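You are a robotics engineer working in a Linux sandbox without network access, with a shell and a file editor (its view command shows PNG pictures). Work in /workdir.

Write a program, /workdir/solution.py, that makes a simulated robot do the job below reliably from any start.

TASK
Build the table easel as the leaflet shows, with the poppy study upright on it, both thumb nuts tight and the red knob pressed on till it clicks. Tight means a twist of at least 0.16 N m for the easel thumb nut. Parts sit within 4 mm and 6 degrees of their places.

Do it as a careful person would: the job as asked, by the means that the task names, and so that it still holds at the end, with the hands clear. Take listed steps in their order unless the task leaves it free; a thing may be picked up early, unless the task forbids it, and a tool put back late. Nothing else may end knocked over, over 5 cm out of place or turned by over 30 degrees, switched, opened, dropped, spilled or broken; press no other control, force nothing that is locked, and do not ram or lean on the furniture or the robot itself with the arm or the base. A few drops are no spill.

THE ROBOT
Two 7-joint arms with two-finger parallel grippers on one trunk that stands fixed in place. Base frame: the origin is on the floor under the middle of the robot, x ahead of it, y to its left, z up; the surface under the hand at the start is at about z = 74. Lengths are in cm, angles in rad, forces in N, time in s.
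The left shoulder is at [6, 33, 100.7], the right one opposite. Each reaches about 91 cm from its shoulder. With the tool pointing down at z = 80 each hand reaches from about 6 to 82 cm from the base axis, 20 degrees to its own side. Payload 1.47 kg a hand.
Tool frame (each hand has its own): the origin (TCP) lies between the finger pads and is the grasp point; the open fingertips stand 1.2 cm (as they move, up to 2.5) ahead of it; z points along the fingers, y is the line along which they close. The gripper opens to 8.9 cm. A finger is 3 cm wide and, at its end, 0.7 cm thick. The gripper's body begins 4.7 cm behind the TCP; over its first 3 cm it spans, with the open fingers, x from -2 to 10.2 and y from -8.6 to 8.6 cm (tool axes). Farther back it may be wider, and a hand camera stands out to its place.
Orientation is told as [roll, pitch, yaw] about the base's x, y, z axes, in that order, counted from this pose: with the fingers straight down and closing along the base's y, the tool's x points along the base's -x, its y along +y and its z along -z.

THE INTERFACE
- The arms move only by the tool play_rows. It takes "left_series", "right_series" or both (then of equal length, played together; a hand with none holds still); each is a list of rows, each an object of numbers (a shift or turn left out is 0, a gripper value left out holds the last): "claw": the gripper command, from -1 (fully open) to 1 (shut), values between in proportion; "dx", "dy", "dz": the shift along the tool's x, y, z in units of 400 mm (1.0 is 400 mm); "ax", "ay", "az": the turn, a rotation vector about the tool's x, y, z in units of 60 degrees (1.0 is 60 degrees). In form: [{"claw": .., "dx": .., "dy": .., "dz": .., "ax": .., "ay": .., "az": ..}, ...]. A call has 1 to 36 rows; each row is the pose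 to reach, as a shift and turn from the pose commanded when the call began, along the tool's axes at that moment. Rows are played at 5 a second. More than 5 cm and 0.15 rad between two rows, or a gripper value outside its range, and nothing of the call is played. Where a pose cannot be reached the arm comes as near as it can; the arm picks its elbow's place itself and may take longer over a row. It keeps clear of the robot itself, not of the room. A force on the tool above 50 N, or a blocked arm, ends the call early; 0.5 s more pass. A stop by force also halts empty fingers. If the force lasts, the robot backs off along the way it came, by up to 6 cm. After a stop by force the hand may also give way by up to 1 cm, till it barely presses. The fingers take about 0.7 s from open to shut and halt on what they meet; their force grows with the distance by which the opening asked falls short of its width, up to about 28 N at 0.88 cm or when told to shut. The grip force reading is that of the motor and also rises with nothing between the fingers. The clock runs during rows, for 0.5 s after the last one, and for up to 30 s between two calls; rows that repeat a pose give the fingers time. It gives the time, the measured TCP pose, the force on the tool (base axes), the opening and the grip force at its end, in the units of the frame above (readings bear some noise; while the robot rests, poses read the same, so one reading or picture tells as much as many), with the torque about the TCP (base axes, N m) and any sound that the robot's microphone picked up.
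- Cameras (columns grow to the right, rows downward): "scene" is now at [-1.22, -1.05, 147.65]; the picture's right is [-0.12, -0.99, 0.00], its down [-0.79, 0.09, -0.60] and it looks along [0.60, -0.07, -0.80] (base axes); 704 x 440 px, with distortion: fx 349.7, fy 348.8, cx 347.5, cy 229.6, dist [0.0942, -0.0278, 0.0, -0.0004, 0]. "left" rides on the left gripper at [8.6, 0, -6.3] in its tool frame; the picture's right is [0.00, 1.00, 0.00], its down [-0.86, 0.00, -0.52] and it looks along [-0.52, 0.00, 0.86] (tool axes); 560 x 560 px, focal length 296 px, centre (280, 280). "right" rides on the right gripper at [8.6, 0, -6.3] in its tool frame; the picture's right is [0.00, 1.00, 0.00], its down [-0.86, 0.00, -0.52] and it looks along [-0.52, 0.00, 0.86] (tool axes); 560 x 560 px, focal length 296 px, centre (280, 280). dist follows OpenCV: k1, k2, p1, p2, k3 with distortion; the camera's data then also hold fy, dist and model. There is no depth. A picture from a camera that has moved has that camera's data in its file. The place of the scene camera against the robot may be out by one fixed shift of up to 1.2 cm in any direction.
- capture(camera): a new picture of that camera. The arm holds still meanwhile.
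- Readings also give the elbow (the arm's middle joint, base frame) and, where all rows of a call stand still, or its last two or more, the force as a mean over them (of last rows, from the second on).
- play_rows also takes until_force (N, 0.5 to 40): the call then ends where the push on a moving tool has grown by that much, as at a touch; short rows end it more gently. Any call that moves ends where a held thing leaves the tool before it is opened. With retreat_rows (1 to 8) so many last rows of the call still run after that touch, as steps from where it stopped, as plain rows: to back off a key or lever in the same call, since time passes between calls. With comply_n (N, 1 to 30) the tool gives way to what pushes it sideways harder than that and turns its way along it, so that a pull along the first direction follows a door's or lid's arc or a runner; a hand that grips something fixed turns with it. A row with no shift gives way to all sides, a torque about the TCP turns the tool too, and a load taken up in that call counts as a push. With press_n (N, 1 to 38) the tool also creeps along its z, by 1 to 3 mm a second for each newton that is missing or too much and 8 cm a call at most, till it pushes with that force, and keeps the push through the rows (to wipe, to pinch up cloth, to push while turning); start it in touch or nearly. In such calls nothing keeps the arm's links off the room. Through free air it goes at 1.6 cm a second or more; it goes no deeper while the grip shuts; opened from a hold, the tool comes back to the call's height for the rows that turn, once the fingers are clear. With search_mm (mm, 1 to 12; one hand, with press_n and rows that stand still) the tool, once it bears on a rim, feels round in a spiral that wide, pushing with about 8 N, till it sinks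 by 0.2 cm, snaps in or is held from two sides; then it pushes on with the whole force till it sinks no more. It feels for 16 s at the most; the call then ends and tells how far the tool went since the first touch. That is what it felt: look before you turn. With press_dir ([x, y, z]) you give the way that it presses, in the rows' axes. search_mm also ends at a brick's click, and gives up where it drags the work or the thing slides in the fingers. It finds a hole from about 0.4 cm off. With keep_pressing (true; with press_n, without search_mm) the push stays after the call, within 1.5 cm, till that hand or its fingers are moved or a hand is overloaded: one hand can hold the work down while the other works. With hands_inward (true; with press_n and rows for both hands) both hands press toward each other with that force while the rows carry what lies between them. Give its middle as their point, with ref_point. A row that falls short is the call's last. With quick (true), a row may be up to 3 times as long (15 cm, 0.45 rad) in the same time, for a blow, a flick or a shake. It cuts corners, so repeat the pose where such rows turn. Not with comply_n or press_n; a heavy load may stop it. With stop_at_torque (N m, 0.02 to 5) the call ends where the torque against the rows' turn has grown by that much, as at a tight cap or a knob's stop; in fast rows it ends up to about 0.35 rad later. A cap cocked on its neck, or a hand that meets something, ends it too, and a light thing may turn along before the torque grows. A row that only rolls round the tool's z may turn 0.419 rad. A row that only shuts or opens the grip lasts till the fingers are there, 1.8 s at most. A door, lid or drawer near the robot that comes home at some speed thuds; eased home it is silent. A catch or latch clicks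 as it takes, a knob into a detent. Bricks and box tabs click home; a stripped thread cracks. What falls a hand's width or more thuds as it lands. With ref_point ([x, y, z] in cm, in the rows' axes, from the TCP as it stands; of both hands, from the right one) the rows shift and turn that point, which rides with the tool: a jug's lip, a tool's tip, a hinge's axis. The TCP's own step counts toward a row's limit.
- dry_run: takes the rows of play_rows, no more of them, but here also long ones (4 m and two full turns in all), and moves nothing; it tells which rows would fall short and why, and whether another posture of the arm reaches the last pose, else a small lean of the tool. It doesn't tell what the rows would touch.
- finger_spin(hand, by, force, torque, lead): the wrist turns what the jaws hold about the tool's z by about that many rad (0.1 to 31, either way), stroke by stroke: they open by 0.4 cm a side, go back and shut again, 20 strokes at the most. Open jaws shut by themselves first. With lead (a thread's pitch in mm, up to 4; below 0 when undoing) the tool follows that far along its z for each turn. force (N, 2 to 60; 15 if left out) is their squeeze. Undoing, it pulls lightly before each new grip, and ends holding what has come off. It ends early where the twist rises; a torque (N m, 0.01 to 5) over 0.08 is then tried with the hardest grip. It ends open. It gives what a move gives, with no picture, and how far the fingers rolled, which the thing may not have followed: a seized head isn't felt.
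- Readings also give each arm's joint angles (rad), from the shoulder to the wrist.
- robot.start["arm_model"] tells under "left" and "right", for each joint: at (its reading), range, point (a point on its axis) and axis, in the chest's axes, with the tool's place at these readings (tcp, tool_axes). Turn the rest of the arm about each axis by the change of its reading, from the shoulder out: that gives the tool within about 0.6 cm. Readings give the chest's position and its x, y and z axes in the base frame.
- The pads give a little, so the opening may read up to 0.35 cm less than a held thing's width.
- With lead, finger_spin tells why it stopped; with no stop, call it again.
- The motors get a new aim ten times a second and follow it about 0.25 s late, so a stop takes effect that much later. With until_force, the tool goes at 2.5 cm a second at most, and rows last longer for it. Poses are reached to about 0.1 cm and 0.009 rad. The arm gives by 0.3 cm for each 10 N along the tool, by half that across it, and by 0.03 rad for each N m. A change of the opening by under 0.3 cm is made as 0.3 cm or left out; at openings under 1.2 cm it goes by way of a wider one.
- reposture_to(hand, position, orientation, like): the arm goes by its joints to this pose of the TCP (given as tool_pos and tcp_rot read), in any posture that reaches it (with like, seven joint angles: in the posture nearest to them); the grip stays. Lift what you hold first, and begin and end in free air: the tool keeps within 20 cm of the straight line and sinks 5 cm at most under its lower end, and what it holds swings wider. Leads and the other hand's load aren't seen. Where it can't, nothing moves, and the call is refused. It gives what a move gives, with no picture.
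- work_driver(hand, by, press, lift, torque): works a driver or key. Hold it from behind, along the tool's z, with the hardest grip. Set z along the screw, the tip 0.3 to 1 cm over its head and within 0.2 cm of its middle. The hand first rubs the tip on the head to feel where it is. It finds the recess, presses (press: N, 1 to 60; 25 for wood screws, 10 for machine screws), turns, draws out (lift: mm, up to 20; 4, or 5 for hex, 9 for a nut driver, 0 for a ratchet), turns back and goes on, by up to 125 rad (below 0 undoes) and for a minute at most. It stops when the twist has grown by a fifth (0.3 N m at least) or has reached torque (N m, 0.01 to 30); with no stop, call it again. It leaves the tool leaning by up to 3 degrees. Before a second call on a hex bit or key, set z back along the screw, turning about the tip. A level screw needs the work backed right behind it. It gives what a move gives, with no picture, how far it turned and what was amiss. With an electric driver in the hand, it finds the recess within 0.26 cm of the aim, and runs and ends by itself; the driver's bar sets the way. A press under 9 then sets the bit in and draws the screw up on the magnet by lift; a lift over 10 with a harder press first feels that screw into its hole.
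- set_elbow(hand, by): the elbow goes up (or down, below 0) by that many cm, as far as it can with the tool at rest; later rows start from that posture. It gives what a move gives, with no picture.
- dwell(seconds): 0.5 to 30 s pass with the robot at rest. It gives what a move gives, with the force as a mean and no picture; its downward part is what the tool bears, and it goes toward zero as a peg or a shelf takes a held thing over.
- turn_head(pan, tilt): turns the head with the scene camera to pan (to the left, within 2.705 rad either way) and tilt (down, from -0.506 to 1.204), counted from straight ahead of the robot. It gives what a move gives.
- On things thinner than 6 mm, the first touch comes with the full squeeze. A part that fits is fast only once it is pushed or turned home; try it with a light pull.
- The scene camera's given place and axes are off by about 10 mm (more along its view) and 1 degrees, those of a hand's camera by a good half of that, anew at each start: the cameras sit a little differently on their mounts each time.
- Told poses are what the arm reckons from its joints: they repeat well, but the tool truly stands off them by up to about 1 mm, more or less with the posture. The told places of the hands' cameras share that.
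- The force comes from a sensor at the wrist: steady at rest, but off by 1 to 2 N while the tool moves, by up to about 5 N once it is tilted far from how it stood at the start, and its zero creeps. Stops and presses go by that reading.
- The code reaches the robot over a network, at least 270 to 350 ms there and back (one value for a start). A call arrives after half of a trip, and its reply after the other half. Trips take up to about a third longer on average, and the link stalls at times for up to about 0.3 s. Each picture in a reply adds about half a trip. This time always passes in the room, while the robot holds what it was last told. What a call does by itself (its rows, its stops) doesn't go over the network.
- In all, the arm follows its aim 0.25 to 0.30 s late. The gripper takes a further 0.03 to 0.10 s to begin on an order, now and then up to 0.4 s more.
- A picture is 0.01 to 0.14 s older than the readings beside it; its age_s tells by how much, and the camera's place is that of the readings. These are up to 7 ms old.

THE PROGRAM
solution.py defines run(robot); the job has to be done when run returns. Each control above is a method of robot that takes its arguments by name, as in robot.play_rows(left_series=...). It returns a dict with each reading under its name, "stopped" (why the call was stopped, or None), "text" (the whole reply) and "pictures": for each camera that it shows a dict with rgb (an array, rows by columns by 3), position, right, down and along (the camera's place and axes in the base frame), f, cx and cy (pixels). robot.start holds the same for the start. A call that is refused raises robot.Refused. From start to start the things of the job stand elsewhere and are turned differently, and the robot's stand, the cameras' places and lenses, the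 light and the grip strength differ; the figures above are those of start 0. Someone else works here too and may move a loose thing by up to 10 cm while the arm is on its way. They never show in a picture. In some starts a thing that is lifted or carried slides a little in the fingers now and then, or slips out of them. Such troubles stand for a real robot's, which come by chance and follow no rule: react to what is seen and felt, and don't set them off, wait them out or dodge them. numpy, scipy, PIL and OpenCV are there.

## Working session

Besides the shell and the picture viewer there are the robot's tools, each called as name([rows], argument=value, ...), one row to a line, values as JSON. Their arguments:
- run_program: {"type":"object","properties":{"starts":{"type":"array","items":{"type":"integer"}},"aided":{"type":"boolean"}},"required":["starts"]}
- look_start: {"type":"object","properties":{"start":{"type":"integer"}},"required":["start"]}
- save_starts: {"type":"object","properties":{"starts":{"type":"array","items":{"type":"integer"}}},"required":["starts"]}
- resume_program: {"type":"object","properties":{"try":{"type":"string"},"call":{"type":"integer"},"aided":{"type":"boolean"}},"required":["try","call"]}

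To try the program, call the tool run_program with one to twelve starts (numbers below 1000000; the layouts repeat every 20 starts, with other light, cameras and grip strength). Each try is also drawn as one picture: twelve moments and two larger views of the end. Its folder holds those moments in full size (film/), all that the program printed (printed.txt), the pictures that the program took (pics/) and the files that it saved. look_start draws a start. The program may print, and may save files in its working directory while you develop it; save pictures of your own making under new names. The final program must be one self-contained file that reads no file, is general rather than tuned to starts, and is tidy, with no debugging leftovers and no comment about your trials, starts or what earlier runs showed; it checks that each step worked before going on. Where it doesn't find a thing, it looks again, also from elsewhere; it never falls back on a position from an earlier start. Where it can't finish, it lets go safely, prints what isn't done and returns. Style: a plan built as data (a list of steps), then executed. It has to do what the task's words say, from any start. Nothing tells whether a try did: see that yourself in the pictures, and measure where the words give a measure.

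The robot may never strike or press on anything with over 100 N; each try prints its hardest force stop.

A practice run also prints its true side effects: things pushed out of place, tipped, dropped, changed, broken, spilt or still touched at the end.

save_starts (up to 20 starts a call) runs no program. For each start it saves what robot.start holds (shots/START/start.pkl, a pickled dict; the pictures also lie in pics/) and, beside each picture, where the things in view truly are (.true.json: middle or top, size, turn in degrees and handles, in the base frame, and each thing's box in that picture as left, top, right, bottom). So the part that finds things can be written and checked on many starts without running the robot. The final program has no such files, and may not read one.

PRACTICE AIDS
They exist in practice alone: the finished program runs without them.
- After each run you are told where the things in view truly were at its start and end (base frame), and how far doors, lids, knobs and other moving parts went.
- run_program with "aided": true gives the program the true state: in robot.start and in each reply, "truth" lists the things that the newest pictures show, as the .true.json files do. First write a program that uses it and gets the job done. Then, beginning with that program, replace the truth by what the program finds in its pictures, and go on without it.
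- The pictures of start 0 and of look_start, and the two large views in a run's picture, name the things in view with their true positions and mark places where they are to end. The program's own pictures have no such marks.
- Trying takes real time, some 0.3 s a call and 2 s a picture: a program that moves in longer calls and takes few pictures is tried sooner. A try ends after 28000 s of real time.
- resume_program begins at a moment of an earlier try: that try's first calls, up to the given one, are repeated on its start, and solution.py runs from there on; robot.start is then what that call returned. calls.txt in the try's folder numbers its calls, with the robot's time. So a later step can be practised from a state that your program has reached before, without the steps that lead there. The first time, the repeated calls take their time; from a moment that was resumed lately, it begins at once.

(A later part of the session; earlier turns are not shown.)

```bash
cd /workdir; awk '$1>=1354 && $1<=1389' runs/023_start103/dbg.txt | cut -c1-170 | grep -v "measured \[\[[bst]" | head -80; awk '$1>=513 && $1<=600' runs/023_start105/dbg.txt | grep -v "       nut"| grep -E "SPIN|seated|line up|pushed|in hand|grasp|STEP" | cut -c1-170;  python3 - <<'E'
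from dev import *
for r,calls in (('103',(1354,1356,1365,1380)),('105',(530,558,600,610))):
  o=log('runs/023_start'+r)
  for e in o:
    if e[0] in calls and isinstance(e[3],dict) and 'truth' in e[3]:
        print(r,e[0],[(t['centre'],t['tilt']) for t in e[3]['truth'] if 'nut' in t['name']])
E
```

```text
1354 2906.6       nut [ 60.603 -57.487  73.996] [ 0. -0.  1.] True 0.608 0.688 0.500 125 1.053
1354 2906.6       nut [47.297 38.415 74.   ] [ 0. -0.  1.] True 0.570 0.526 0.500 21 0.868
1354 2906.6       nut [46.923 40.922 74.   ] [0. 0. 1.] True 0.421 0.548 0.500 22 0.801
1354 2906.6       nut [ 60.687 -57.068  74.   ] [-0. -1. -0.] True 0.821 0.342 0.500 111 0.834
1354 2906.6       nut [ 60.623 -56.726  74.   ] [-0. -1.  0.] True 0.821 0.466 0.500 103 0.958
1354 2906.6       nut [ 60.287 -57.107  73.998] [-0. -1. -0.] True 0.821 0.406 0.500 129 0.899
1354 2906.6       nut [ 60.106 -57.423  74.   ] [ 0. -1.  0.] True 0.821 0.483 0.500 121 0.976
1354 2906.6       nut [ 60.392 -57.964  74.   ] [-0. -1. -0.] True 0.821 0.353 0.500 114 0.845
1354 2906.6       nut [ 60.526 -57.869  74.   ] [-0. -1.  0.] True 0.821 0.384 0.500 95 0.876
1354 2906.6       nut [ 60.482 -57.104  74.001] [-0. -1.  0.] True 0.821 0.393 0.500 114 0.885
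1354 2906.6       nut [ 60.136 -57.417  74.   ] [-0. -1. -0.] True 0.821 0.331 0.500 102 0.823
1354 2906.6       nut [47.279 37.925 74.   ] [ 0. -1.  0.] True 0.593 0.558 0.500 19 0.914
1354 2906.6       nut [47.578 38.272 74.   ] [-0. -1. -0.] True 0.593 0.680 0.500 21 1.036
1354 2906.6       nut [47.302 38.284 73.999] [-0. -1.  0.] True 0.593 0.614 0.500 19 0.970
1354 2906.6       nut [48.114 38.395 74.   ] [ 0. -1.  0.] True 0.593 0.317 0.500 18 0.673
1354 2906.6       nut [46.853 38.26  73.999] [-0. -1.  0.] True 0.593 0.503 0.500 22 0.859
1354 2906.6       nut [47.473 37.22  74.001] [-0. -1. -0.] True 0.593 0.408 0.500 24 0.764
1354 2906.6       nut [46.732 37.664 74.   ] [-0. -1.  0.] True 0.593 0.284 0.500 21 0.640
1354 2906.6       nut [48.134 38.372 74.   ] [-0. -1. -0.] True 0.593 0.510 0.500 19 0.866
1354 2906.6       nut [46.99  41.362 74.   ] [-0. -1.  0.] True 0.580 0.571 0.500 21 0.919
1354 2906.6       nut [46.731 41.018 74.   ] [-0. -1. -0.] True 0.580 0.609 0.500 24 0.957
1354 2906.6       nut [46.661 40.406 74.   ] [-0. -1.  0.] True 0.580 0.527 0.500 23 0.875
1354 2906.6       nut [46.38  40.782 74.   ] [ 0. -1.  0.] True 0.580 0.426 0.500 20 0.774
1354 2906.6       nut [46.992 41.024 74.   ] [ 0. -1.  0.] True 0.580 0.620 0.500 21 0.968
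1354 2906.6       nut [46.849 41.485 74.   ] [-0. -1. -0.] True 0.580 0.546 0.500 21 0.894
1354 2906.6       nut [48.176 41.304 74.001] [-0. -1.  0.] True 0.580 0.474 0.500 19 0.822
1354 2906.6       nut [46.526 40.387 74.   ] [ 0. -1. -0.] True 0.580 0.322 0.500 19 0.670
1354 2906.6       nut [ 60.66  -57.521  73.997] [-0. -0. -1.] True 0.608 0.689 0.500 164 1.054
1354 2906.6       nut [47.805 37.443 74.001] [-0.  0. -1.] True 0.570 0.493 0.500 29 0.835
1354 2906.6       nut [46.893 40.307 74.   ] [-0.  0. -1.] True 0.421 0.552 0.500 29 0.804
1354 2906.6       nut [ 60.606 -57.486  73.996] [0. 0. 1.] True 0.608 0.696 0.500 125 1.061
1354 2906.6       nut [47.264 38.482 74.   ] [-0. -0.  1.] True 0.570 0.680 0.500 21 1.023
1354 2906.6       nut [49.139 40.314 74.   ] [-0.  0.  1.] True 0.421 0.424 0.500 21 0.676
1354 2906.6       nut [ 60.711 -57.425  74.256] [ 0.091 -0.574  0.814] False 0.818 0.650 0.500 117 0.540
1354 2906.6       nut [ 60.702 -57.039  74.622] [-0.002 -0.998 -0.057] False 0.818 0.492 0.500 100 0.933
1354 2906.6       nut [ 60.65  -57.462  74.381] [-0.067 -0.075  0.995] False 0.812 0.805 0.500 118 1.242
1354 2906.6       nut [ 60.506 -57.068  74.623] [ 0.064 -0.998 -0.018] False 0.812 0.531 0.500 123 0.968
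1354 2906.6       nut [ 60.811 -57.503  74.328] [ 0.808 -0.18   0.561] False 0.812 0.672 0.500 125 0.559
1354 2906.6       nut [ 60.833 -57.536  74.278] [0.824 0.103 0.557] False 0.812 0.659 0.500 116 0.546
1354 2906.6       nut [ 60.464 -57.341  74.178] [ 0.783 -0.021  0.622] False 0.806 0.540 0.500 112 0.424
1354 2906.6       nut [ 60.316 -57.205  74.613] [ 0.999 -0.012  0.04 ] False 0.806 0.529 0.500 127 0.962
1354 2906.6       nut [ 60.745 -57.51   74.308] [0.205 0.02  0.979] False 0.805 0.820 0.500 125 1.103
1354 2906.6       nut [ 60.463 -57.685  74.376] [0.086 0.852 0.516] False 0.805 0.522 0.500 119 0.405
1354 2906.6       nut [ 60.254 -57.726  74.552] [-0.023  0.999 -0.03 ] False 0.805 0.490 0.500 111 0.923
1354 2906.6       nut [ 60.314 -57.84   74.724] [ 0.352 -0.935 -0.05 ] False 0.803 0.493 0.500 112 0.925
1354 2906.6       nut [ 60.354 -57.878  74.57 ] [ 0.384 -0.923 -0.018] False 0.803 0.548 0.500 110 0.430
1354 2906.6       nut [ 60.982 -57.993  74.489] [-0.86   0.47  -0.197] False 0.802 0.559 0.500 106 0.440
1354 2906.6       nut [ 60.705 -57.626  74.477] [-0.763  0.343  0.548] False 0.802 0.700 0.500 126 0.581
1354 2906.6       nut [ 60.934 -57.114  74.61 ] [ 0.988 -0.112 -0.109] False 0.801 0.525 0.500 107 0.406
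1354 2906.6       nut [ 60.978 -57.143  74.576] [ 0.994  0.008 -0.105] False 0.801 0.535 0.500 106 0.966
1354 2906.6       nut [ 60.59  -57.67   74.648] [-0.71  -0.216 -0.67 ] False 0.798 0.550 0.500 147 0.429
1354 2906.6       nut [ 60.735 -57.483  74.495] [-0.913 -0.042 -0.407] False 0.798 0.525 0.500 119 0.404
1354 2906.6       nut [ 60.841 -57.563  74.758] [-0.432  0.383 -0.816] False 0.798 0.568 0.500 143 0.847
1354 2906.6       nut [ 60.622 -57.661  74.491] [0.262 0.573 0.777] False 0.797 0.697 0.500 122 0.975
1354 2906.6       nut [ 60.548 -57.091  75.001] [ 0.401  0.916 -0.009] False 0.797 0.460 0.500 99 0.888
1354 2906.6       nut [ 60.897 -57.437  74.828] [ 0.196 -0.703 -0.683] False 0.797 0.527 0.500 142 0.806
1354 2906.6       nut [ 60.803 -57.518  74.448] [ 0.253 -0.809  0.531] False 0.797 0.759 0.500 120 0.637
1354 2906.6       nut [ 60.449 -57.249  74.878] [ 0.314 -0.897 -0.311] False 0.796 0.383 0.500 100 0.661
1354 2906.6       nut [ 60.782 -57.587  74.479] [ 0.29  -0.809  0.511] False 0.796 0.732 0.500 120 0.610
1354 2906.6       nut [ 60.475 -57.07   74.695] [-0.075 -0.997 -0.02 ] False 0.796 0.556 0.500 127 0.984
1354 2906.6       nut [ 60.568 -57.032  74.668] [ 0.04  -0.999  0.006] False 0.796 0.490 0.500 115 0.918
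1354 2906.6       nut [ 60.742 -57.61   74.506] [0.206 0.835 0.511] False 0.790 0.683 0.500 120 0.557
1354 2906.6       nut [ 60.747 -57.608  74.493] [0.32  0.803 0.503] False 0.790 0.726 0.500 113 0.600
1354 2906.6       nut [ 60.712 -57.536  74.235] [ 0.011 -0.106  0.994] False 0.788 0.870 0.500 123 1.293
1354 2906.6       nut [ 60.73  -57.563  74.199] [-0.021 -0.146  0.989] False 0.788 0.874 0.500 119 1.147
1354 2906.6       nut [ 60.504 -57.523  74.592] [-0.835  0.126 -0.535] False 0.788 0.604 0.500 152 0.477
1354 2906.6       nut [ 60.178 -57.527  74.632] [-1.     0.013 -0.002] False 0.788 0.549 0.500 122 0.972
1354 2906.6       nut [ 60.552 -57.512  74.452] [-0.275 -0.031  0.961] False 0.784 0.691 0.500 123 0.961
1354 2906.6       nut [ 60.17  -57.615  74.655] [-0.999  0.    -0.042] False 0.784 0.579 0.500 118 0.999
1354 2906.6       nut [ 60.662 -57.523  74.637] [ 0.117 -0.019 -0.993] False 0.781 0.741 0.500 166 1.160
1354 2906.6       nut [ 60.683 -57.534  74.433] [ 0.229  0.156 -0.961] False 0.781 0.820 0.500 167 1.089
1354 2906.6 found again: nut [ 60.78  -57.549  73.589] [ 0.011 -0.106  0.994] False
1354 2906.6 measured [[clamp [34 0 0 0 0] 1.000]] 1.000 #646
1354 2906.6 measured [[pot [9 78 76 83 65] 0.810]] 1.000 #647
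1354 2906.6 measured [[nut [12 27 27 28 23] 0.870]] 1.000 #649
1354 2906.6 relay nut
1354 2906.6 grasp nut right 28 8.480 [ 60.712 -57.434  76.687]
1355 2914.4    right reposture_to None force [-1.   0.   0.5] opening 8.880
1356 2914.4 measured [[nut [52] 0.880]] 1.000 #650
1356 2914.4 off by [0.153 0.038]
 530  884.6 grasp nut left 0 0.160 [ 22.485 -14.741  76.883]
 542  911.0 in hand [-0.015  0.02   0.022  0.003 -0.    -0.   ]
 548  921.6 in hand [-0.022  0.013  0.027  0.003  0.002 -0.   ]
 548  921.6 line up [[-0.138 0.017 2.993]] [ 0.002 -0.002  0.007]
 549  925.7 pushed -0.370 of -0.450
 551  925.7 in hand [-0.017  0.012  0.026  0.003  0.003 -0.   ]
 551  925.7 line up [[0.006 0.024 0.377]] [ 0.003 -0.004 -0.002]
 552  930.1 pushed 0.390 of 0.800
 553  990.8 SPIN [61.77 -1.82 96.7 ] 18.500 7 None
 554 1050.3 SPIN [61.78 -1.8  96.52] 11.798 7 None
 555 1086.5 SPIN [61.83 -1.79 96.44] 7.330 4 None
 559 1089.3 seated right thumb nut [ 0.022 -0.022 -0.025 -0.005 -0.001  0.   ] share 0.960 0.500 True
 559 1089.3 ==== STEP left thumb nut
 559 1089.3 grasp nut right 0 1.090 [ 27.698 -55.934  76.801]
 572 1113.6 grasp nut right 0 1.160 [ 30.993 -50.013  76.754]
 580 1124.7 in hand [-0.029  0.029 -0.004 -0.001 -0.005 -0.   ]
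 587 1136.7 in hand [ 0.005  0.024 -0.046 -0.    -0.008 -0.   ]
 587 1136.7 line up [[0.187 0.507 3.023]] [0.002 0.01  0.001]
 588 1140.8 pushed -0.540 of -0.450
 590 1140.8 in hand [ 0.008  0.029 -0.045 -0.003 -0.009 -0.   ]
 590 1140.8 line up [[-0.163 0.101 0.547]] [ 0.001  0.003 -0.   ]
 591 1143.2 pushed -0.510 of -0.450
 593 1143.2 in hand [-0.001  0.026 -0.039 -0.002 -0.01  -0.   ]
 593 1143.2 line up [[0.003 -0.053 0.529]] [ 0.001  0.003 -0.001]
 594 1148.0 pushed 0.400 of 0.800
 595 1202.9 SPIN [46.89 -3.19 96.8 ] 9.372 7 None
 600 1207.2 seated left thumb nut [ 0.012 -0.043  0.208  0.001  0.006 -0.   ] share 0.947 0.500 True
 600 1207.2 ==== STEP poppy study
 600 1207.2 grasp study right 0 0.240 [ 49.853 -30.29   89.217]
103 1354 []
103 1356 []
103 1365 []
103 1380 []
105 530 []
105 558 []
105 600 []
105 610 []
```

```bash
cd /workdir; python3 - <<'E'
from dev import *
o=log('runs/023_start105')
for e in o:
    if e[0] in (552,555,594,595) : print(e[0],e[1],e[3]['text'][:900],'\n')
for r,calls in (('103',range(1354,1390)),('105',range(470,640))):
  o=log('runs/023_start'+r); last=None
  for e in o:
    if e[0] in calls and isinstance(e[3],dict) and e[3].get('truth'):
        x=[(t['name'][-6:],t['centre'],t['tilt']) for t in e[3]['truth'] if ('nut' in t['name'] or 'washer' in t['name'] or 'rail' in t['name']) and (t['centre'][2]>90 or r=='103')]
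        if x!=last: print(r,e[0],x); last=x
E
python3 sh.py 023_start105 c592 c593 c597 c598 c599 c600 -s 0.6
```

```text
552 play_rows time_s: 930.1
left_tool_pos: [61.84, -1.89, 96.98]
left_tcp_rot: [0.0, 0.0, 2.44]
left_contact_force: [-0.3, -0.3, -0.1]
left_torque: [0.0, -0.05, -0.03]
left_opening: 2.33
left_gripper_force: 28.2
left_joint angles: [0.553, 0.717, 0.01, 1.011, -0.007, 1.414, -0.141]
left_elbow: [25.69, 20.8, 119.31]
right_tool_pos: [56.38, -13.63, 99.98]
right_tcp_rot: [-0.806, 0.811, 3.035]
right_contact_force: [0.4, -0.2, 0.0]
right_torque: [-0.06, -0.05, 0.05]
right_opening: 8.88
right_gripper_force: 0.0
right_joint angles: [-0.044, 0.195, -0.023, 2.251, -1.422, -0.791, 1.405]
right_elbow: [16.8, -33.59, 128.39]
left joints allow a turn about the tool's z of: [3.142, -3.316]
chest position: [0.01, -0.01, 100.71]
chest axes: [[1.0, 0.0, 0.0], [0.0, 1.0, 0.0], [0.0, 0.0, 1.0]]
head pan, tilt: [-0.14, 1.035]
stopped in row 12 (left hand): the force on the tool changed by as much as was asked; the comman 

555 finger_spin time_s: 1086.5
left_tool_pos: [61.83, -1.79, 96.44]
left_tcp_rot: [0.0, 0.004, 0.431]
left_contact_force: [-0.3, -0.1, -0.5]
left_mean force: [-0.32, -0.09, -0.4]
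left_torque: [0.01, -0.05, -0.01]
left_opening: 3.55
left_gripper_force: 0.1
left_joint angles: [0.278, 0.766, 0.515, 1.019, -0.349, 1.435, -1.998]
left_elbow: [28.0, 23.99, 118.59]
right_tool_pos: [56.38, -13.63, 99.98]
right_tcp_rot: [-0.807, 0.812, 3.035]
right_contact_force: [0.5, -0.2, 0.0]
right_mean force: [0.37, -0.18, 0.06]
right_torque: [-0.06, -0.04, 0.06]
right_opening: 8.88
right_gripper_force: 0.1
right_joint angles: [-0.045, 0.195, -0.021, 2.251, -1.422, -0.789, 1.405]
right_elbow: [16.8, -33.59, 128.39]
chest position: [0.01, -0.01, 100.71]
chest axes: [[1.0, 0.0, 0.0], [0.0, 1.0, 0.0], [0.0, 0.0, 1.0]]
head pan, tilt: [-0.14, 1.035]
fingers rolled: 7.33
strokes: 4
stopped: the twist at the wrist rose to the tor 

594 play_rows time_s: 1148.0
left_tool_pos: [55.62, 5.84, 99.99]
left_tcp_rot: [0.85, -0.155, 3.14]
left_contact_force: [-0.4, 0.5, -0.1]
left_torque: [-0.05, -0.04, 0.04]
left_opening: 8.88
left_gripper_force: 0.0
left_joint angles: [0.122, 0.243, 0.093, 1.836, 0.927, 1.187, -0.143]
left_elbow: [18.0, 31.0, 127.9]
right_tool_pos: [46.89, -3.56, 96.83]
right_tcp_rot: [0.002, 0.011, 2.831]
right_contact_force: [0.3, 0.1, -0.1]
right_torque: [0.08, 0.03, 0.0]
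right_opening: 2.25
right_gripper_force: 28.3
right_joint angles: [0.506, 0.11, 0.127, 1.908, -0.026, 1.119, 0.955]
right_elbow: [13.0, -28.41, 129.29]
right joints allow a turn about the tool's z of: [2.094, -4.014]
chest position: [0.01, -0.01, 100.71]
chest axes: [[1.0, 0.0, 0.0], [0.0, 1.0, 0.0], [0.0, 0.0, 1.0]]
head pan, tilt: [-0.14, 1.035]
stopped in row 14 (right hand): the force on the tool changed by as much as was asked; the commanded p 

595 finger_spin time_s: 1202.9
left_tool_pos: [55.65, 5.88, 99.99]
left_tcp_rot: [0.852, -0.157, 3.142]
left_contact_force: [1.3, 2.2, -1.2]
left_mean force: [1.22, 2.28, -1.03]
left_torque: [-0.16, 0.05, 0.05]
left_opening: 8.85
left_gripper_force: 0.0
left_joint angles: [0.122, 0.243, 0.093, 1.834, 0.929, 1.187, -0.143]
left_elbow: [18.0, 31.0, 127.9]
right_tool_pos: [46.89, -3.19, 96.8]
right_tcp_rot: [0.033, 0.021, -2.415]
right_contact_force: [-1.1, -1.9, -0.2]
right_mean force: [-0.94, -1.86, -0.13]
right_torque: [0.2, -0.13, -0.01]
right_opening: 3.45
right_gripper_force: 0.0
right_joint angles: [0.382, 0.106, 0.272, 1.92, -0.066, 1.096, -0.044]
right_elbow: [13.0, -28.71, 129.29]
chest position: [0.01, -0.01, 100.71]
chest axes: [[1.0, 0.0, 0.0], [0.0, 1.0, 0.0], [0.0, 0.0, 1.0]]
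head pan, tilt: [-0.14, 1.035]
fingers rolled: 9.372
strokes: 7
stopped: the twist at the wrist rose to the torque as 

103 1354 [('washer', [61.7, -8.1, 93.3], 0), ('washer', [41.1, -27.5, 74.1], 0), ('s rail', [54.2, -8.0, 92.6], 0)]
105 470 [('washer', [61.7, -1.9, 95.0], 0), ('s rail', [54.4, -2.5, 92.6], 0)]
105 473 [('washer', [61.7, -1.9, 94.0], 0), ('s rail', [54.4, -2.5, 92.6], 0)]
105 474 [('washer', [61.7, -1.9, 93.9], 0), ('s rail', [54.4, -2.5, 92.6], 0)]
105 475 [('washer', [61.8, -1.9, 93.3], 0), ('s rail', [54.4, -2.5, 92.6], 0)]
105 490 [('washer', [43.7, -6.5, 99.8], 2), ('washer', [61.8, -1.9, 93.3], 0), ('s rail', [54.4, -2.5, 92.6], 0)]
105 491 [('washer', [46.8, -3.2, 97.8], 0), ('washer', [61.8, -1.9, 93.3], 0), ('s rail', [54.4, -2.5, 92.6], 0)]
105 492 [('washer', [46.8, -3.1, 97.8], 0), ('washer', [61.8, -1.9, 93.3], 0), ('s rail', [54.4, -2.5, 92.6], 0)]
105 493 [('washer', [46.8, -3.2, 97.9], 0), ('washer', [61.8, -1.9, 93.3], 0), ('s rail', [54.4, -2.5, 92.6], 0)]
105 494 [('washer', [46.8, -3.2, 97.8], 0), ('washer', [61.8, -1.9, 93.3], 0), ('s rail', [54.4, -2.5, 92.6], 0)]
105 495 [('washer', [46.8, -3.2, 95.0], 0), ('washer', [61.8, -1.9, 93.3], 0), ('s rail', [54.4, -2.5, 92.6], 0)]
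105 498 [('washer', [46.9, -3.2, 93.9], 0), ('washer', [61.8, -1.9, 93.3], 0), ('s rail', [54.4, -2.5, 92.6], 0)]
105 499 [('washer', [46.9, -3.2, 93.8], 0), ('washer', [61.8, -1.9, 93.3], 0), ('s rail', [54.4, -2.5, 92.6], 0)]
105 500 [('washer', [46.9, -3.2, 93.3], 0), ('washer', [61.8, -1.9, 93.3], 0), ('s rail', [54.4, -2.5, 92.6], 0)]
105 552 [('washer', [46.9, -3.1, 93.3], 0), ('washer', [61.9, -1.9, 93.3], 0), ('s rail', [54.4, -2.4, 92.6], 0)]
105 553 [('washer', [46.9, -3.1, 93.3], 0), ('washer', [61.8, -1.9, 93.3], 0), ('s rail', [54.4, -2.5, 92.6], 0)]
105 554 [('washer', [46.8, -3.1, 93.3], 0), ('washer', [61.8, -1.9, 93.3], 0), ('s rail', [54.3, -2.5, 92.6], 0)]
105 555 [('washer', [46.9, -3.6, 93.4], 0), ('washer', [61.9, -1.9, 93.3], 0), ('s rail', [54.4, -2.8, 92.6], 0)]
105 594 [('washer', [46.9, -3.6, 93.4], 0), ('washer', [61.8, -2.0, 93.3], 0), ('s rail', [54.4, -2.8, 92.6], 0)]
105 595 [('washer', [46.9, -3.3, 93.4], 0), ('washer', [61.8, -1.9, 93.3], 0), ('s rail', [54.4, -2.6, 92.6], 0)]
105 621 [('washer', [46.9, -3.5, 93.4], 1), ('washer', [61.8, -2.2, 93.3], 1), ('s rail', [54.4, -2.9, 92.6], 1)]
105 622 [('washer', [47.0, -3.6, 93.4], 1), ('washer', [61.9, -2.2, 93.3], 1), ('s rail', [54.4, -2.9, 92.6], 1)]Traceback (most recent call last):
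  File "/workdir/sh.py", line 17, in <module>
    im=cv2.imread(L[call][3]['file']); im=cv2.resize(im,None,fx=scale,fy=scale,interpolation=cv2.INTER_CUBIC); im=(255*(im/255.)**.8).astype(np.uint8).copy()
                  ~~~~~~~~~~^^^^^^^^
KeyError: 'file'
```

```bash
cd /workdir; sed -n 592,602p runs/023_start105/calls.txt | cut -c1-250;  python3 - <<'E'
from dev import *
o=log('runs/023_start105')
for e in o:
    if e[0] in (555,595) : print(e[0],e[3]['stopped'])
    if 590<=e[0]<=604: print(e[0],e[1],e[2] if e[1]=='capture' else '')
E
grep -h SPIN runs/02[0-3]_*/dbg.txt | awk '{print $(NF-2), $(NF-1)}' | sort -n | awk '{printf "%s/%s  ", $1,$2}' | fold -w 200
```

```text
592 1148.0 s play_rows
593 1202.9 s finger_spin
594 1203.9 s play_rows
595 1205.8 s play_rows
596 1207.2 s play_rows
597 1207.5 s capture
598 1208.0 s capture
599 1210.4 s reposture_to
600 1213.7 s reposture_to
601 1214.0 s capture
602 1215.9 s play_rows
555 the twist at the wrist rose to the torque asked for
590 capture {'camera': 'left'}
591 play_rows 
592 capture {'camera': 'right'}
593 capture {'camera': 'left'}
594 play_rows 
595 the twist at the wrist rose to the torque asked for
595 finger_spin 
596 play_rows 
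597 play_rows 
598 play_rows 
599 capture {'camera': 'left'}
600 capture {'camera': 'right'}
601 reposture_to 
602 reposture_to 
603 capture {'camera': 'right'}
604 play_rows 
0.000/0  0.000/0  0.000/0  None/None  None/None  0.017/2  0.035/2  0.175/2  0.175/2  0.175/2  0.175/2  0.768/2  0.942/2  0.942/2  1.082/3  1.100/3  1.100/3  1.466/3  1.466/3  1.466/3  1.484/3  1.501/3
  1.710/3  1.798/3  2.129/3  2.531/3  2.548/3  2.548/3  2.635/3  2.845/3  3.857/4  4.363/4  4.485/4  4.520/4  5.061/2  5.219/4  7.330/4  9.372/7  11.798/7  15.533/6  15.533/6  15.533/6  15.708/6  15.7
08/6  15.708/6  15.708/6  15.708/6  15.708/6  15.708/6  16.458/8  16.581/6  16.581/6  16.947/8  17.104/6  17.139/8  17.279/7  17.279/7  17.279/7  17.314/8  17.314/8  17.453/7  17.453/7  17.453/7  17.4
53/7  17.628/7  17.628/8  17.645/8  17.750/8  17.767/8  17.785/8  17.802/7  17.802/7  17.855/8  17.925/8  17.925/8  17.977/7  17.977/7  18.151/7  18.151/7  18.169/8  18.186/8  18.186/8  18.204/8  18.2
04/8  18.221/8  18.291/8  18.291/8  18.396/8  18.500/7  18.500/7  18.675/7  18.675/7  18.675/7  18.675/7  18.675/7  18.850/7  18.850/7  18.850/7  18.850/7  18.850/7  18.850/7  18.850/7  18.850/7  18.8
50/7  18.850/7  18.850/7  18.850/7  18.850/7  18.850/7  18.850/7  19.024/7  19.024/7  19.024/7  19.024/7  19.024/7  19.024/7  19.024/7  19.373/7  19.373/7  19.373/7  19.373/7  19.548/7  19.548/7  19.5
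48/7  19.548/7  19.722/7  19.722/7  19.897/7  19.897/7  19.897/7  19.897/7  19.897/7  20.071/7  20.071/7  20.071/7  20.246/7  20.246/7  20.246/7  20.420/7  20.595/7  20.769/7  20.769/7  21.118/7  21.1
18/7  
```

```bash
cd /workdir; python3 - <<'E'
import glob,re,numpy as np
tot=[]
for f in sorted(glob.glob('runs/0[12][0-9]_*/dbg.txt')):
    t=None
    for l in open(f):
        if 'STEP' in l or 'TROUBLE' in l:
            if t is not None: tot.append((round(t,1),f[5:17])); t=None
        m=re.search(r'SPIN \[.*\] ([\d.]+) (\d+)',l)
        if m: t=(t or 0)+float(m.group(1))
tot.sort(); print(len(tot)); print(tot[:12]); print(tot[-8:])
E
python3 sh.py 023_start103 c1356 c1354 c1351 c1363 -s 1.2 2>&1 | tail -1; awk '$1>=1356 && $1<=1389' runs/023_start103/dbg.txt | cut -c1-170 | head -60
```

```text
69
[(0.2, '023_start104'), (9.4, '023_start105'), (36.6, '016_start25/'), (37.2, '020_start58/'), (37.2, '022_start68/'), (37.2, '022_start70/'), (37.2, '022_start71/'), (37.2, '022_start74/'), (37.2, '022_start75/'), (37.4, '019_start44/'), (37.4, '019_start46/'), (37.4, '020_start55/')]
[(38.3, '019_start43/'), (38.4, '022_start71/'), (38.4, '022_start72/'), (38.4, '023_start110'), (38.8, '023_start108'), (41.6, '023_start111'), (56.5, '023_start111'), (56.9, '023_start100')]
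KeyError: 'file'
1356 2914.4 measured [[nut [52] 0.880]] 1.000 #650
1356 2914.4 off by [0.153 0.038]
1357 2916.6    right play_rows None force [-0.9 -0.4  0.4] opening 3.040
1358 2920.8    right play_rows None force [-1.1 -0.3  0.6] opening 3.040
1359 2920.8 still there 78 0.727 #651
1360 2923.0    right play_rows stopped in row 3 (right hand): the force on the tool changed by as much as was asked; the commanded pose now lies on the row's line, as far
1361 2924.3    right play_rows None force [-1.   0.2  0.6] opening 2.400
1362 2925.9    right play_rows None force [-0.8 -0.3 -0.2] opening 2.400
1363 2925.9 measured [[nut [63] 0.760]] 1.000 #652
1363 2925.9 measured [[nut [64] 0.790]] 3.000 #653
1363 2925.9 measured [[nut [61] 0.810]] 9.000 #654
1363 2925.9 in hand [-0.097 -0.002 -0.01  -0.003  0.007 -0.   ]
1363 2925.9 regrip nut
1364 2927.9    right reposture_to None force [-0.9  0.   0.2] opening 2.400
1365 2927.9 measured [[nut [62] 0.670]] 1.000 #655
1365 2927.9 measured [[nut [63] 0.760]] 3.000 #656
1365 2927.9 measured [[nut [64] 0.770]] 9.000 #657
1365 2927.9 in hand [-0.137  0.004  0.027 -0.005  0.041 -0.001]
1366 2929.5    right play_rows None force [-1.  -0.5 -0.3] opening 2.400
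1367 2932.3    right play_rows None force [-1.  -0.1  0. ] opening 2.400
1368 2935.2    right play_rows None force [-0.9 -0.4 -0.2] opening 2.400
1369 2936.4    right play_rows None force [-1.  -0.3  0.1] opening 3.000
1370 2938.2    right play_rows None force [-1.4  0.  -0.2] opening 3.000
1370 2938.2 grasp nut right 0 0.020 [ 57.9   -51.     76.789]
1371 2939.6    right reposture_to None force [-1.  -0.9  0.6] opening 3.000
1372 2939.6 measured [[nut [52] 0.830]] 1.000 #658
1372 2939.6 measured [[nut [52] 0.790]] 3.000 #659
1372 2939.6 measured [[nut [51] 0.750]] 9.000 #660
1372 2939.6 off by [0.339 0.000]
1373 2941.6    right play_rows None force [-0.6 -0.2  0.3] opening 3.680
1374 2945.9    right play_rows None force [-1.1 -0.4  0.5] opening 3.680
1375 2945.9 still there 83 0.577 #661
1376 2947.7    right play_rows None force [-1.  -0.4  0.5] opening 2.400
1377 2949.3    right play_rows None force [-0.6 -0.3 -0.2] opening 2.400
1378 2949.3 measured [[nut [65] 0.490]] 1.000 #662
1378 2949.3 measured [[nut [64] 0.810]] 3.000 #663
1378 2949.3 measured [[nut [65] 0.790]] 9.000 #664
1378 2949.3 in hand [-0.227 -0.048  0.296 -0.001 -0.017  0.   ]
1378 2949.3 seating right 0.290 [0 0 4]
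1379 2952.1    right reposture_to None force [-0.6 -0.2  0.2] opening 2.400
1380 2954.0    right reposture_to None force [-1.4 -0.1 -0.5] opening 2.400
1380 2954.0 viewpoints 100 31 [2.005 2.26  2.275]
1381 2957.7    left reposture_to None force [-0.6  1.1 -0.9] opening 8.880
1383 2957.7 measured [[nut [70 8] 0.810] [upright [50 94] 0.910] [base [184 116] 0.970]] 1.000 #665
1383 2957.7 measured [[nut [71 21] 0.780] [upright [50 94] 0.900] [base [184 116] 0.970]] 3.000 #666
1383 2957.7 measured [[nut [69 20] 0.760] [upright [50 94] 0.900] [base [184 116] 0.970]] 9.000 #667
1383 2957.7 in hand [-0.014 -0.045  0.013  0.003 -0.01   0.   ]
1383 2957.7 line up [[0.110 0.039 2.891]] [ 0.014 -0.003 -0.004]
1384 2961.9    right play_rows None force [-1.  -0.3  0. ] opening 2.400
1384 2961.9 pushed -0.410 of -0.450
1386 2961.9 measured [[nut [64 7] 0.800] [upright [58 94] 0.910] [base [197 114] 0.970]] 1.000 #668
1386 2961.9 measured [[nut [65 8] 0.830] [upright [56 94] 0.920] [base [197 113] 0.970]] 3.000 #669
1386 2961.9 measured [[nut [65 7] 0.800] [upright [57 94] 0.900] [base [196 115] 0.980]] 9.000 #670
1386 2961.9 in hand [-0.006 -0.046  0.011  0.002 -0.008  0.   ]
1386 2961.9 line up [[-0.060 0.051 0.343]] [-0.002  0.     0.003]
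1387 2966.8    right play_rows None force [-1.2 -0.3  0.3] opening 2.400
1387 2966.8 pushed 0.850 of 0.800
1387 2966.8 TROUBLE in put_in the nut does not meet its stud
1388 2969.4    right play_rows None force [-1.  -0.1 -0.2] opening 2.400
1388 2969.4 pushed -0.040 of 0
```

```bash
cd /workdir; cat > r9.py <<'E'
from rp import *
VERB[0]=0
R=Replay('023_start103'); B=R.state('right_washer'); sc=B.scene; kind=KINDS['nut']
ims=[];ms=[]
views=[R.view(n) for n in R.captures(1343,1359)]
g=Guess(shift(60.68,-57.52,74),(0.2,0.2,0.02),(0.002,0.002,0.01))
seen=[Sighting(v,kind.shape,[g,kind.rests[2]],v.robot) for v in views]; fit(seen,[g],[(g,g.cov)]); print(support(seen),g.T[:3,3])
for v,s in zip(views,seen):
    px,d=v.project(np.array([60.68,-57.52,74.5]))
    if v.contains(px,30) and d>2:
        c,r=np.int32(px); im=cv2.resize(v.rgb[r-30:r+30,c-30:c+30],(300,300),interpolation=cv2.INTER_CUBIC); ims.append(im.copy())
        for p,m,t in zip(s.linearise([])[0],s.miss,s.trust):
            cv2.circle(im,tuple(np.int32((p-(c-30,r-30)+0.5)*5)),2,(0,255,0) if abs(m)<1.2 and t>0.3 else (255,0,0),-1)
        ms.append(im); print(v.call,len(s),support([s]))
cv2.imwrite('v/s.png',np.vstack([np.hstack(ims[-6:]),np.hstack(ms[-6:])])[...,::-1])
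E
python3 r9.py
```

```text
0.6296734710534414 [ 60.692 -57.491  74.037]
1345 0 0.0
1346 54 0.6481481481481481
1347 0 0.0
1348 54 0.6666666666666666
1350 37 0.7027027027027027
1352 35 0.8
1354 39 0.5128205128205128
1356 68 0.6911764705882353
1359 97 0.5133465245826957
```

View /workdir/v/s.png

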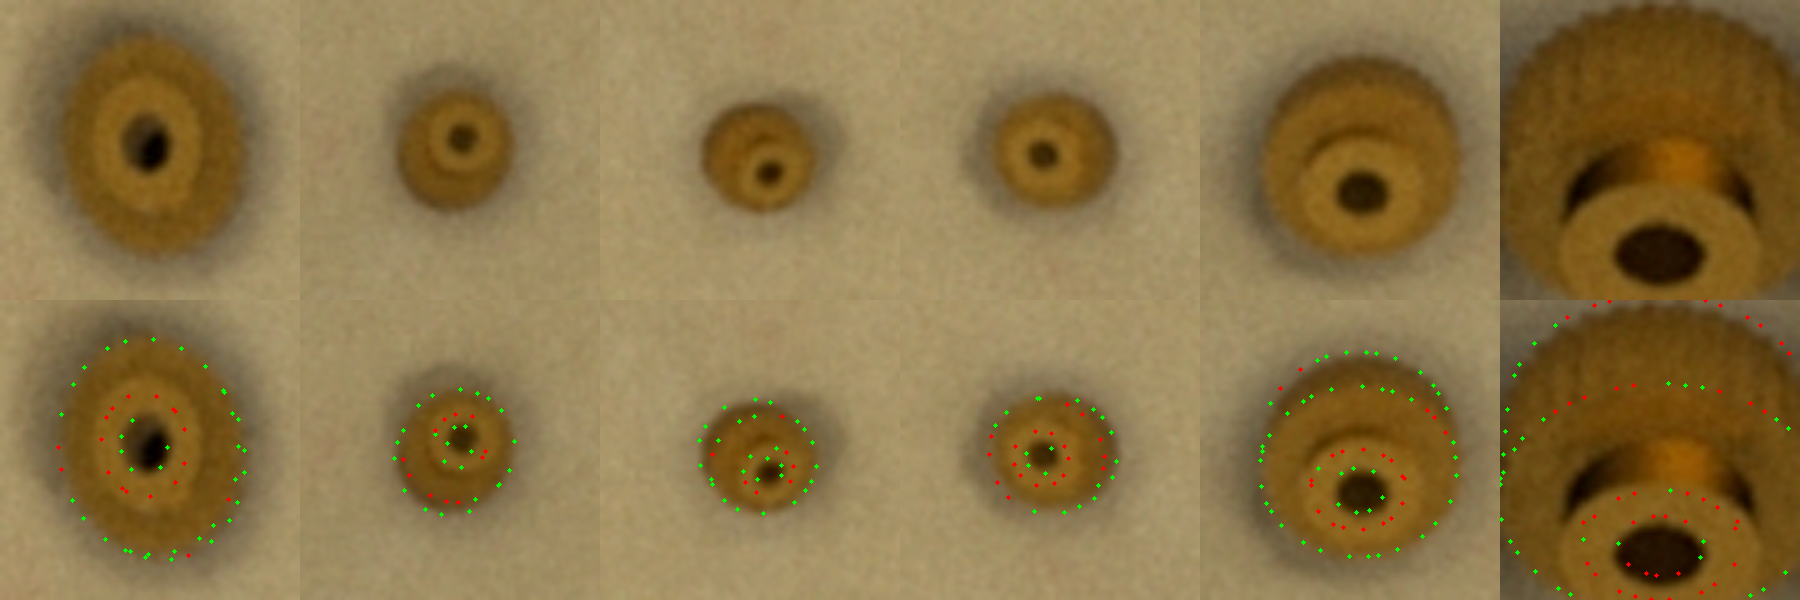

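```bash
cd /workdir; cat > r9.py <<'E'
from rp import *
VERB[0]=0
R=Replay('023_start103'); B=R.state('right_washer'); sc=B.scene
views=[R.view(n) for n in R.captures(1346,1359)+[1372,1375]]
res=[]
for r,h,R0 in itertools.product((0.62,0.66,0.7,0.74),(0.37,0.43,0.5,0.57),(1.14,1.17,1.2)):
    shape = Shape().rod(R0, h, 1.3).rod(r, 0, h, ends=(True, False)).ring(0 * Z, -Z, 0.3, hole=True).ring(1.3 * Z, Z, 0.3, hole=True)
    tot=[];e=[]
    for v in views:
        p=(60.68,-57.52) if v.call<1360 else (57.9,-51.2)
        g=Guess(shift(*p,74),(0.2,0.2,0.05),(0.002,0.002,0.01))
        s=Sighting(v,shape,[g,shift(0,0,1.3)@OVER],v.robot)
        if len(s)<45: continue
        fit([s],[g],[(g,g.cov)]); tot.append(s); e+=list(np.minimum(abs(s.miss),1.5))
    res.append((round(np.mean(np.square(e)),3),round(support(tot),3),r,h,R0))
for x in sorted(res)[:10]: print(x)
E
python3 r9.py; sed -n 75,140p src/b_shapes.py
```

```text
(np.float64(0.293), 0.928, 0.7, 0.43, 1.17)
(np.float64(0.35), 0.913, 0.7, 0.37, 1.17)
(np.float64(0.351), 0.925, 0.7, 0.43, 1.2)
(np.float64(0.423), 0.913, 0.74, 0.43, 1.17)
(np.float64(0.449), 0.872, 0.7, 0.5, 1.2)
(np.float64(0.451), 0.885, 0.66, 0.43, 1.17)
(np.float64(0.453), 0.893, 0.74, 0.43, 1.2)
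(np.float64(0.455), 0.901, 0.74, 0.37, 1.17)
(np.float64(0.463), 0.83, 0.7, 0.5, 1.17)
(np.float64(0.473), 0.888, 0.66, 0.37, 1.17)
        self.core += Boxes.of((lo, hi)).grown(-0.03)
        return self

    def slab(self, lo, hi, *holes):
        """A solid with oblong holes (x, y, half x, half y) through it, in their order along x."""
        ends = [lo[0], *(x + side * half for x, _, half, _ in holes for side in (-1, 1)), hi[0]]
        pieces = [((a, lo[1], lo[2]), (b, hi[1], hi[2])) for a, b in zip(ends[::2], ends[1::2])]
        for x, y, half_x, half_y in holes:
            self.window(x, y, lo[2], half_x, half_y, -1).window(x, y, hi[2], half_x, half_y)
            pieces += [((x - half_x - 0.1, a, lo[2]), (x + half_x + 0.1, b, hi[2]))
                       for a, b in ((lo[1], y - half_y), (y + half_y, hi[1]))]
        self.hull += Boxes.of((lo, hi))
        self.core += Boxes.of(*pieces).grown(-0.03)
        return self

    def block(self, lo, hi):
        outline = [(lo[0], lo[1]), (hi[0], lo[1]), (hi[0], hi[1]), (lo[0], hi[1])]
        return self.prism(outline, "z", lo[2], hi[2]).solid(lo, hi)

    def rod(self, radius, lo, hi, axis=Z, ends=(True, True)):
        """A cylinder about an axis through the origin."""
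        for level, side in itertools.compress(((lo, -axis), (hi, axis)), ends):
            self.ring(level * axis, side, radius)
        return self.cone((radius, lo), (radius, hi), axis)

    def cone(self, bottom, top, axis=Z):
        """A round flank between two pairs of radius and height."""
        (below, lo), (above, hi) = bottom, top
        self.flanks.append((lo * axis, hi * axis, below, above))
        upright, radius = SAME if axis[2] else turn(X, -PI / 2), (below + above) / 2
        for angle in np.arange(4) * PI / 4 if radius > 1.5 else (0, PI / 2):
            wide, narrow = radius * np.array((0.97, 0.4) if radius > 1.5 else (1.0, 0.65))
            self.hull += Boxes.of(((-wide, -narrow, lo), (wide, narrow, hi))).at(
                upright @ turn(Z, angle))
        inner = 0.68 * min(below, above)
        self.core += Boxes.of(((-inner, -inner, lo + 0.03), (inner, inner, hi - 0.03))).at(upright)
        return self

    def outline(self, eye, spacing):
        """Points and tangents of the edges that face the eye, about spacing (rad) apart."""
        e = self.edges
        sight = eye - e[:, :3]
        distance = np.linalg.norm(sight, axis=1)
        facing = np.maximum((e[:, 6:9] * sight).sum(1), (e[:, 9:12] * sight).sum(1)) / distance
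        across = np.linalg.norm(np.cross(e[:, 3:6], sight), axis=1) / distance
        keep = (facing > 0.03) & (e[:, 12] * spacing < e[:, 13] * across / distance)
        points, tangents = [e[keep, :3]], [e[keep, 3:6]]
        for a, b, near, other in self.flanks:
            length = np.linalg.norm(b - a)
            axis = (b - a) / length
            height = (eye - a) @ axis
            out = eye - a - height * axis
            far, radius = np.linalg.norm(out), near + (other - near) * height / length
            if far > 1.2 * abs(radius):
                n = max(1, int(length * far / np.linalg.norm(eye - (a + b) / 2) ** 2 / spacing))
                for side in (-1, 1):
                    normal = (radius * out + side * np.sqrt(far ** 2 - radius ** 2)
                              * np.cross(axis, out)) / far ** 2
                    run = b - a + (other - near) * normal
                    points.append(a + near * normal + (np.arange(n)[:, None] + 0.5) / n * run)
                    tangents.append(np.tile(unit(run), (n, 1)))
        points, tangents = np.vstack(points), np.vstack(tangents)
        keep = ~self.core.hide(points, eye)
        return points[keep], tangents[keep]
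```

```bash
cd /workdir; python3 - <<'E'
from ed import *
sub('f_parts.py','rod(1.17, 0.37, 1.3).rod(0.55, 0, 0.37, ends','rod(1.17, 0.42, 1.3).rod(0.7, 0, 0.42, ends')
between('j_build.py','''        for _ in range(4):
            arm.command("finger_spin"''','        nut.set(step.seat','''        swept = arm.hand().at([arm.tool @ turn(Z, k * PI / 8) for k in range(16)])
        if self.other(arm).boxes().touch(swept, 3):
            self.retire(self.other(arm), swept)
        turned = 0
        for _ in range(5):
            arm.command("finger_spin", hand=arm.side, by=31, lead=THREAD_PITCH, torque=NUT_TORQUE)
            arm.aim, reason = arm.tool, arm.reply["stopped"] or ""
            turned += arm.reply.get("fingers rolled") or 0
            LOG("SPIN", arm.tool[:3, 3], arm.reply.get("fingers rolled"), arm.reply.get("strokes"), arm.reply.get("heard"))
            if "torque asked for" in reason and turned > NUT_TRAVEL:
                return
            if "nothing" in reason:
                break
''')
sub('j_build.py','''HOPELESS = 50 ''','''NUT_TRAVEL = 28      # rad; a nut that stops sooner than that is not yet down
HOPELESS = 50 ''')
E
awk '$1>=1099 && $1<=1150' runs/023_start100/dbg.txt | grep -v "       knob" | cut -c1-190 | grep -v "measured \[\[[bstpn]"; for r in runs/023_*; do grep -E "grasp (knob|nut|brace) [a-z]+ ([1-9]|[0-9][0-9]+) (8|9|1[0-9])\." $r/dbg.txt | sed "s/^/${r:5} /"; done
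```

```text
1099 2410.2 found again: knob [76.881 11.402 74.903] [-0.    -0.994  0.11 ] True
1099 2410.2 relay knob
1099 2410.2 grasp knob left 5 8.780 [74.01  12.804 77.054]
1100 2414.9    left reposture_to None force [ 1.1 -1.7 -2.3] opening 8.880
1101 2414.9 measured [[knob [37] 0.840]] 1.000 #436
1101 2414.9 measured [[knob [37] 0.890]] 3.000 #437
1101 2414.9 off by [0.118 0.056]
1102 2417.1    left play_rows None force [ 1.  -1.9 -2. ] opening 3.550
1103 2420.0    left play_rows None force [ 1.1 -2.1 -2. ] opening 3.550
1104 2420.0 still there 60 0.900 #438
1105 2421.9    left play_rows None force [ 1.1 -2.2 -2. ] opening 2.200
1106 2423.6    left play_rows None force [ 1.2 -2.2 -2. ] opening 2.200
1107 2423.6 measured [[knob [51] 0.910]] 1.000 #439
1107 2423.6 in hand [-0.005  0.038 -0.005 -0.003 -0.004  0.001]
1107 2423.6 regrip knob
1108 2426.4    left reposture_to None force [ 0.9 -2.1 -2.2] opening 2.200
1109 2428.3    left reposture_to stopped (left hand): the held thing left the tool; the commanded pose is now the measured one force [ 0.9 -0.2 -1.9] opening 0.000
1109 2428.3 TROUBLE the knob slipped out of the fingers
1110 2429.8    left play_rows None force [ 1.1 -1.  -2. ] opening 0.000
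1111 2431.5    left play_rows None force [ 1.1 -1.1 -2. ] opening 8.880
1116 2435.9    left reposture_to None force [ 0.8 -1.9 -1.8] opening 8.880
1118 2439.7    left reposture_to None force [ 0.6 -1.1 -1.9] opening 8.880
1120 2445.4    left reposture_to None force [ 1.1 -1.3 -2. ] opening 8.880
1121 2445.4 found again: knob [54.947 34.062 76.058] [-0.05  -0.63  -0.775] False
1122 2450.7    left reposture_to None force [ 0.6 -0.5 -1.5] opening 8.880
1124 2457.8    left reposture_to None force [ 0.9 -1.3 -1.9] opening 8.880
1126 2461.4    left reposture_to None force [ 0.9 -1.9 -2.4] opening 8.880
1128 2464.7    right reposture_to None force [ 1.3 -0.3  0.3] opening 8.880
1130 2471.7    right reposture_to None force [1.3 0.1 0.5] opening 8.880
1132 2475.4    right reposture_to None force [ 0.5 -0.3  0.4] opening 8.880
1133 2475.4 measured [[washer [5 8 0 21 18 18] 0.940]] 1.000 #446
1133 2475.4 measured [[knob [7 13 23 0 12 0] 0.930]] 1.000 #449
1133 2475.4 relay knob
1133 2475.4 grasp knob left 31 8.550 [55.357 33.488 76.715]
1134 2479.8    left reposture_to None force [ 0.8 -1.2 -2.1] opening 8.880
1135 2479.8 measured [[knob [54] 0.960]] 1.000 #450
1135 2479.8 off by [0.166 0.004]
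1136 2481.9    left play_rows None force [ 0.7 -1.3 -1.7] opening 2.880
1137 2486.2    left play_rows None force [ 1.1 -1.3 -1.5] opening 2.850
1138 2486.2 still there 80 0.975 #451
1139 2488.1    left play_rows None force [ 0.6 -1.6 -1.5] opening 2.150
1140 2489.7    left play_rows None force [ 1.  -1.1 -2.2] opening 2.150
1141 2489.7 measured [[knob [72] 0.930]] 1.000 #452
1141 2489.7 in hand [ 0.032  0.023 -0.02  -0.001 -0.022 -0.001]
1141 2489.7 regrip knob
1141 2489.7 TROUBLE the knob can be neither set down nor handed over
1142 2492.6    left play_rows None force [ 0.8 -1.2 -2.2] opening 2.150
1144 2492.6 regrip knob
1144 2492.6 TROUBLE the knob can be neither set down nor handed over
1145 2495.9    left play_rows None force [ 0.8 -1.1 -2. ] opening 2.150
1148 2503.2    left reposture_to None force [ 1.  -2.  -2.7] opening 2.150
1149 2505.6    left reposture_to None force [ 0.9 -0.7 -1.8] opening 2.150
023_start100 1099 2410.2 grasp knob left 5 8.780 [74.01  12.804 77.054]
023_start100 1133 2475.4 grasp knob left 31 8.550 [55.357 33.488 76.715]
023_start103  149  280.9 grasp brace left 61 8.480 [67.052 12.958 76.573]
023_start103  165  309.1 grasp brace left 13 8.690 [55.86  24.483 76.628]
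023_start103 1354 2906.6 grasp nut right 28 8.480 [ 60.712 -57.434  76.687]
023_start109 1223 2668.6 grasp knob right 56 9.920 [71.557 -4.65  77.516]
023_start109 1240 2700.5 grasp knob left 5 8.750 [56.686 13.031 77.057]
023_start110  694 1470.3 grasp knob right 101 8.840 [ 50.656 -27.384  77.122]
023_start110  709 1497.8 grasp knob left 4 8.910 [ 49.345 -27.     77.304]
023_start110  713 1502.9 grasp knob left 4 8.910 [ 49.345 -27.     77.304]
023_start110  727 1537.0 grasp knob left 4 8.800 [ 49.505 -26.9    77.303]
023_start110  742 1565.0 grasp knob left 4 8.680 [ 49.73  -26.719  77.366]
```

```bash
cd /workdir; awk '$1>=1223 && $1<=1262' runs/023_start109/dbg.txt | grep -v "       knob" | cut -c1-170 | grep -v "measured \[\[[bstpn]" | grep -E "grasp|TROUBLE|in hand|regrip|missed|found|seat|off by|hand over"; echo;  awk '$1>=694 && $1<=790' runs/023_start110/dbg.txt | grep -v "       knob" | cut -c1-170 | grep -v "measured \[\[[bstpn]" | grep -E "grasp|TROUBLE|in hand|regrip|missed|found|seat|off by|hand over"; ./sl.sh 023_start111 | grep -E "knob"; python3 sh.py 023_start100 439 452 -s 1.2 -f
```

```text
1223 2668.6 found again: knob [69.688 -2.767 74.908] [-0.457 -0.874  0.165] False
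1223 2668.6 grasp knob right 56 9.920 [71.557 -4.65  77.516]
1226 2675.4 off by [0.237 0.020]
1232 2685.2 in hand [0.006 0.045 0.    0.001 0.007 0.007]
1232 2685.2 regrip knob
1235 2689.2 in hand [ 0.023  0.045 -0.054  0.001  0.059  0.012]
1240 2700.5 grasp knob left 5 8.750 [56.686 13.031 77.057]
1246 2712.7 off by [0.155 0.033]
1252 2721.3 in hand [ 0.107 -0.006 -0.056  0.004 -0.081 -0.003]
1252 2721.3 regrip knob
1254 2725.6 in hand [ 0.002 -0.004 -0.006  0.003 -0.003 -0.002]
1259 2735.4 grasp knob left 0 0.050 [57.9   24.    77.243]
1262 2738.6 off by [0.030 0.000]

 694 1470.3 found again: knob [ 49.923 -28.407  74.903] [-0.    -0.994  0.11 ] True
 694 1470.3 grasp knob right 101 8.840 [ 50.656 -27.384  77.122]
 696 1474.1 off by [0.041 0.039]
 702 1482.4 in hand [-0.011 -0.03  -0.006  0.003 -0.    -0.003]
 702 1482.4 regrip knob
 704 1487.9 in hand [ 0.001 -0.031 -0.001  0.004  0.    -0.005]
 709 1497.8 grasp knob left 4 8.910 [ 49.345 -27.     77.304]
 710 1500.6 TROUBLE there is no clear way for the left arm
 713 1502.9 grasp knob left 4 8.910 [ 49.345 -27.     77.304]
 713 1502.9 TROUBLE there is no clear way for the left arm
 727 1537.0 grasp knob left 4 8.800 [ 49.505 -26.9    77.303]
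 742 1565.0 found again: knob [ 51.966 -26.939  74.74 ] [ 0.637 -0.743  0.207] False
 742 1565.0 grasp knob left 4 8.680 [ 49.73  -26.719  77.366]
 747 1576.1 off by [0.080 0.006]
 753 1586.5 in hand [ 0.057  0.018 -0.174 -0.001 -0.026 -0.   ]
 753 1586.5 regrip knob
 756 1592.6 in hand [ 0.031  0.009 -0.142  0.    -0.032  0.   ]
 761 1603.0 grasp knob right 0 0.080 [ 50.7   -27.     77.243]
 766 1613.3 off by [0.138 0.000]
 772 1621.8 in hand [-0.047 -0.042 -0.039 -0.     0.002 -0.   ]
 772 1621.8 seating right 0.210 [0 0 3.600]
 779 1634.1 in hand [-0.017 -0.045 -0.068 -0.     0.004 -0.   ]
 782 1637.3 in hand [-0.03  -0.04  -0.06   0.001  0.006  0.   ]
 785 1640.0 in hand [-0.025 -0.035 -0.07   0.002  0.007  0.   ]
 966 2147.4 INJECT drop knob swing [ 49.846 -14.71  100.796]
 967 2148.6 TROUBLE the knob slipped out of the fingers
 992 2202.6 found again: knob [ 49.199 -14.314  76.594] [-0.833 -0.191 -0.52 ] False
 992 2202.6 TROUBLE no hand can get at the knob
1036 2307.3 STRESS FAIL red knob no hand can get at the knob
```

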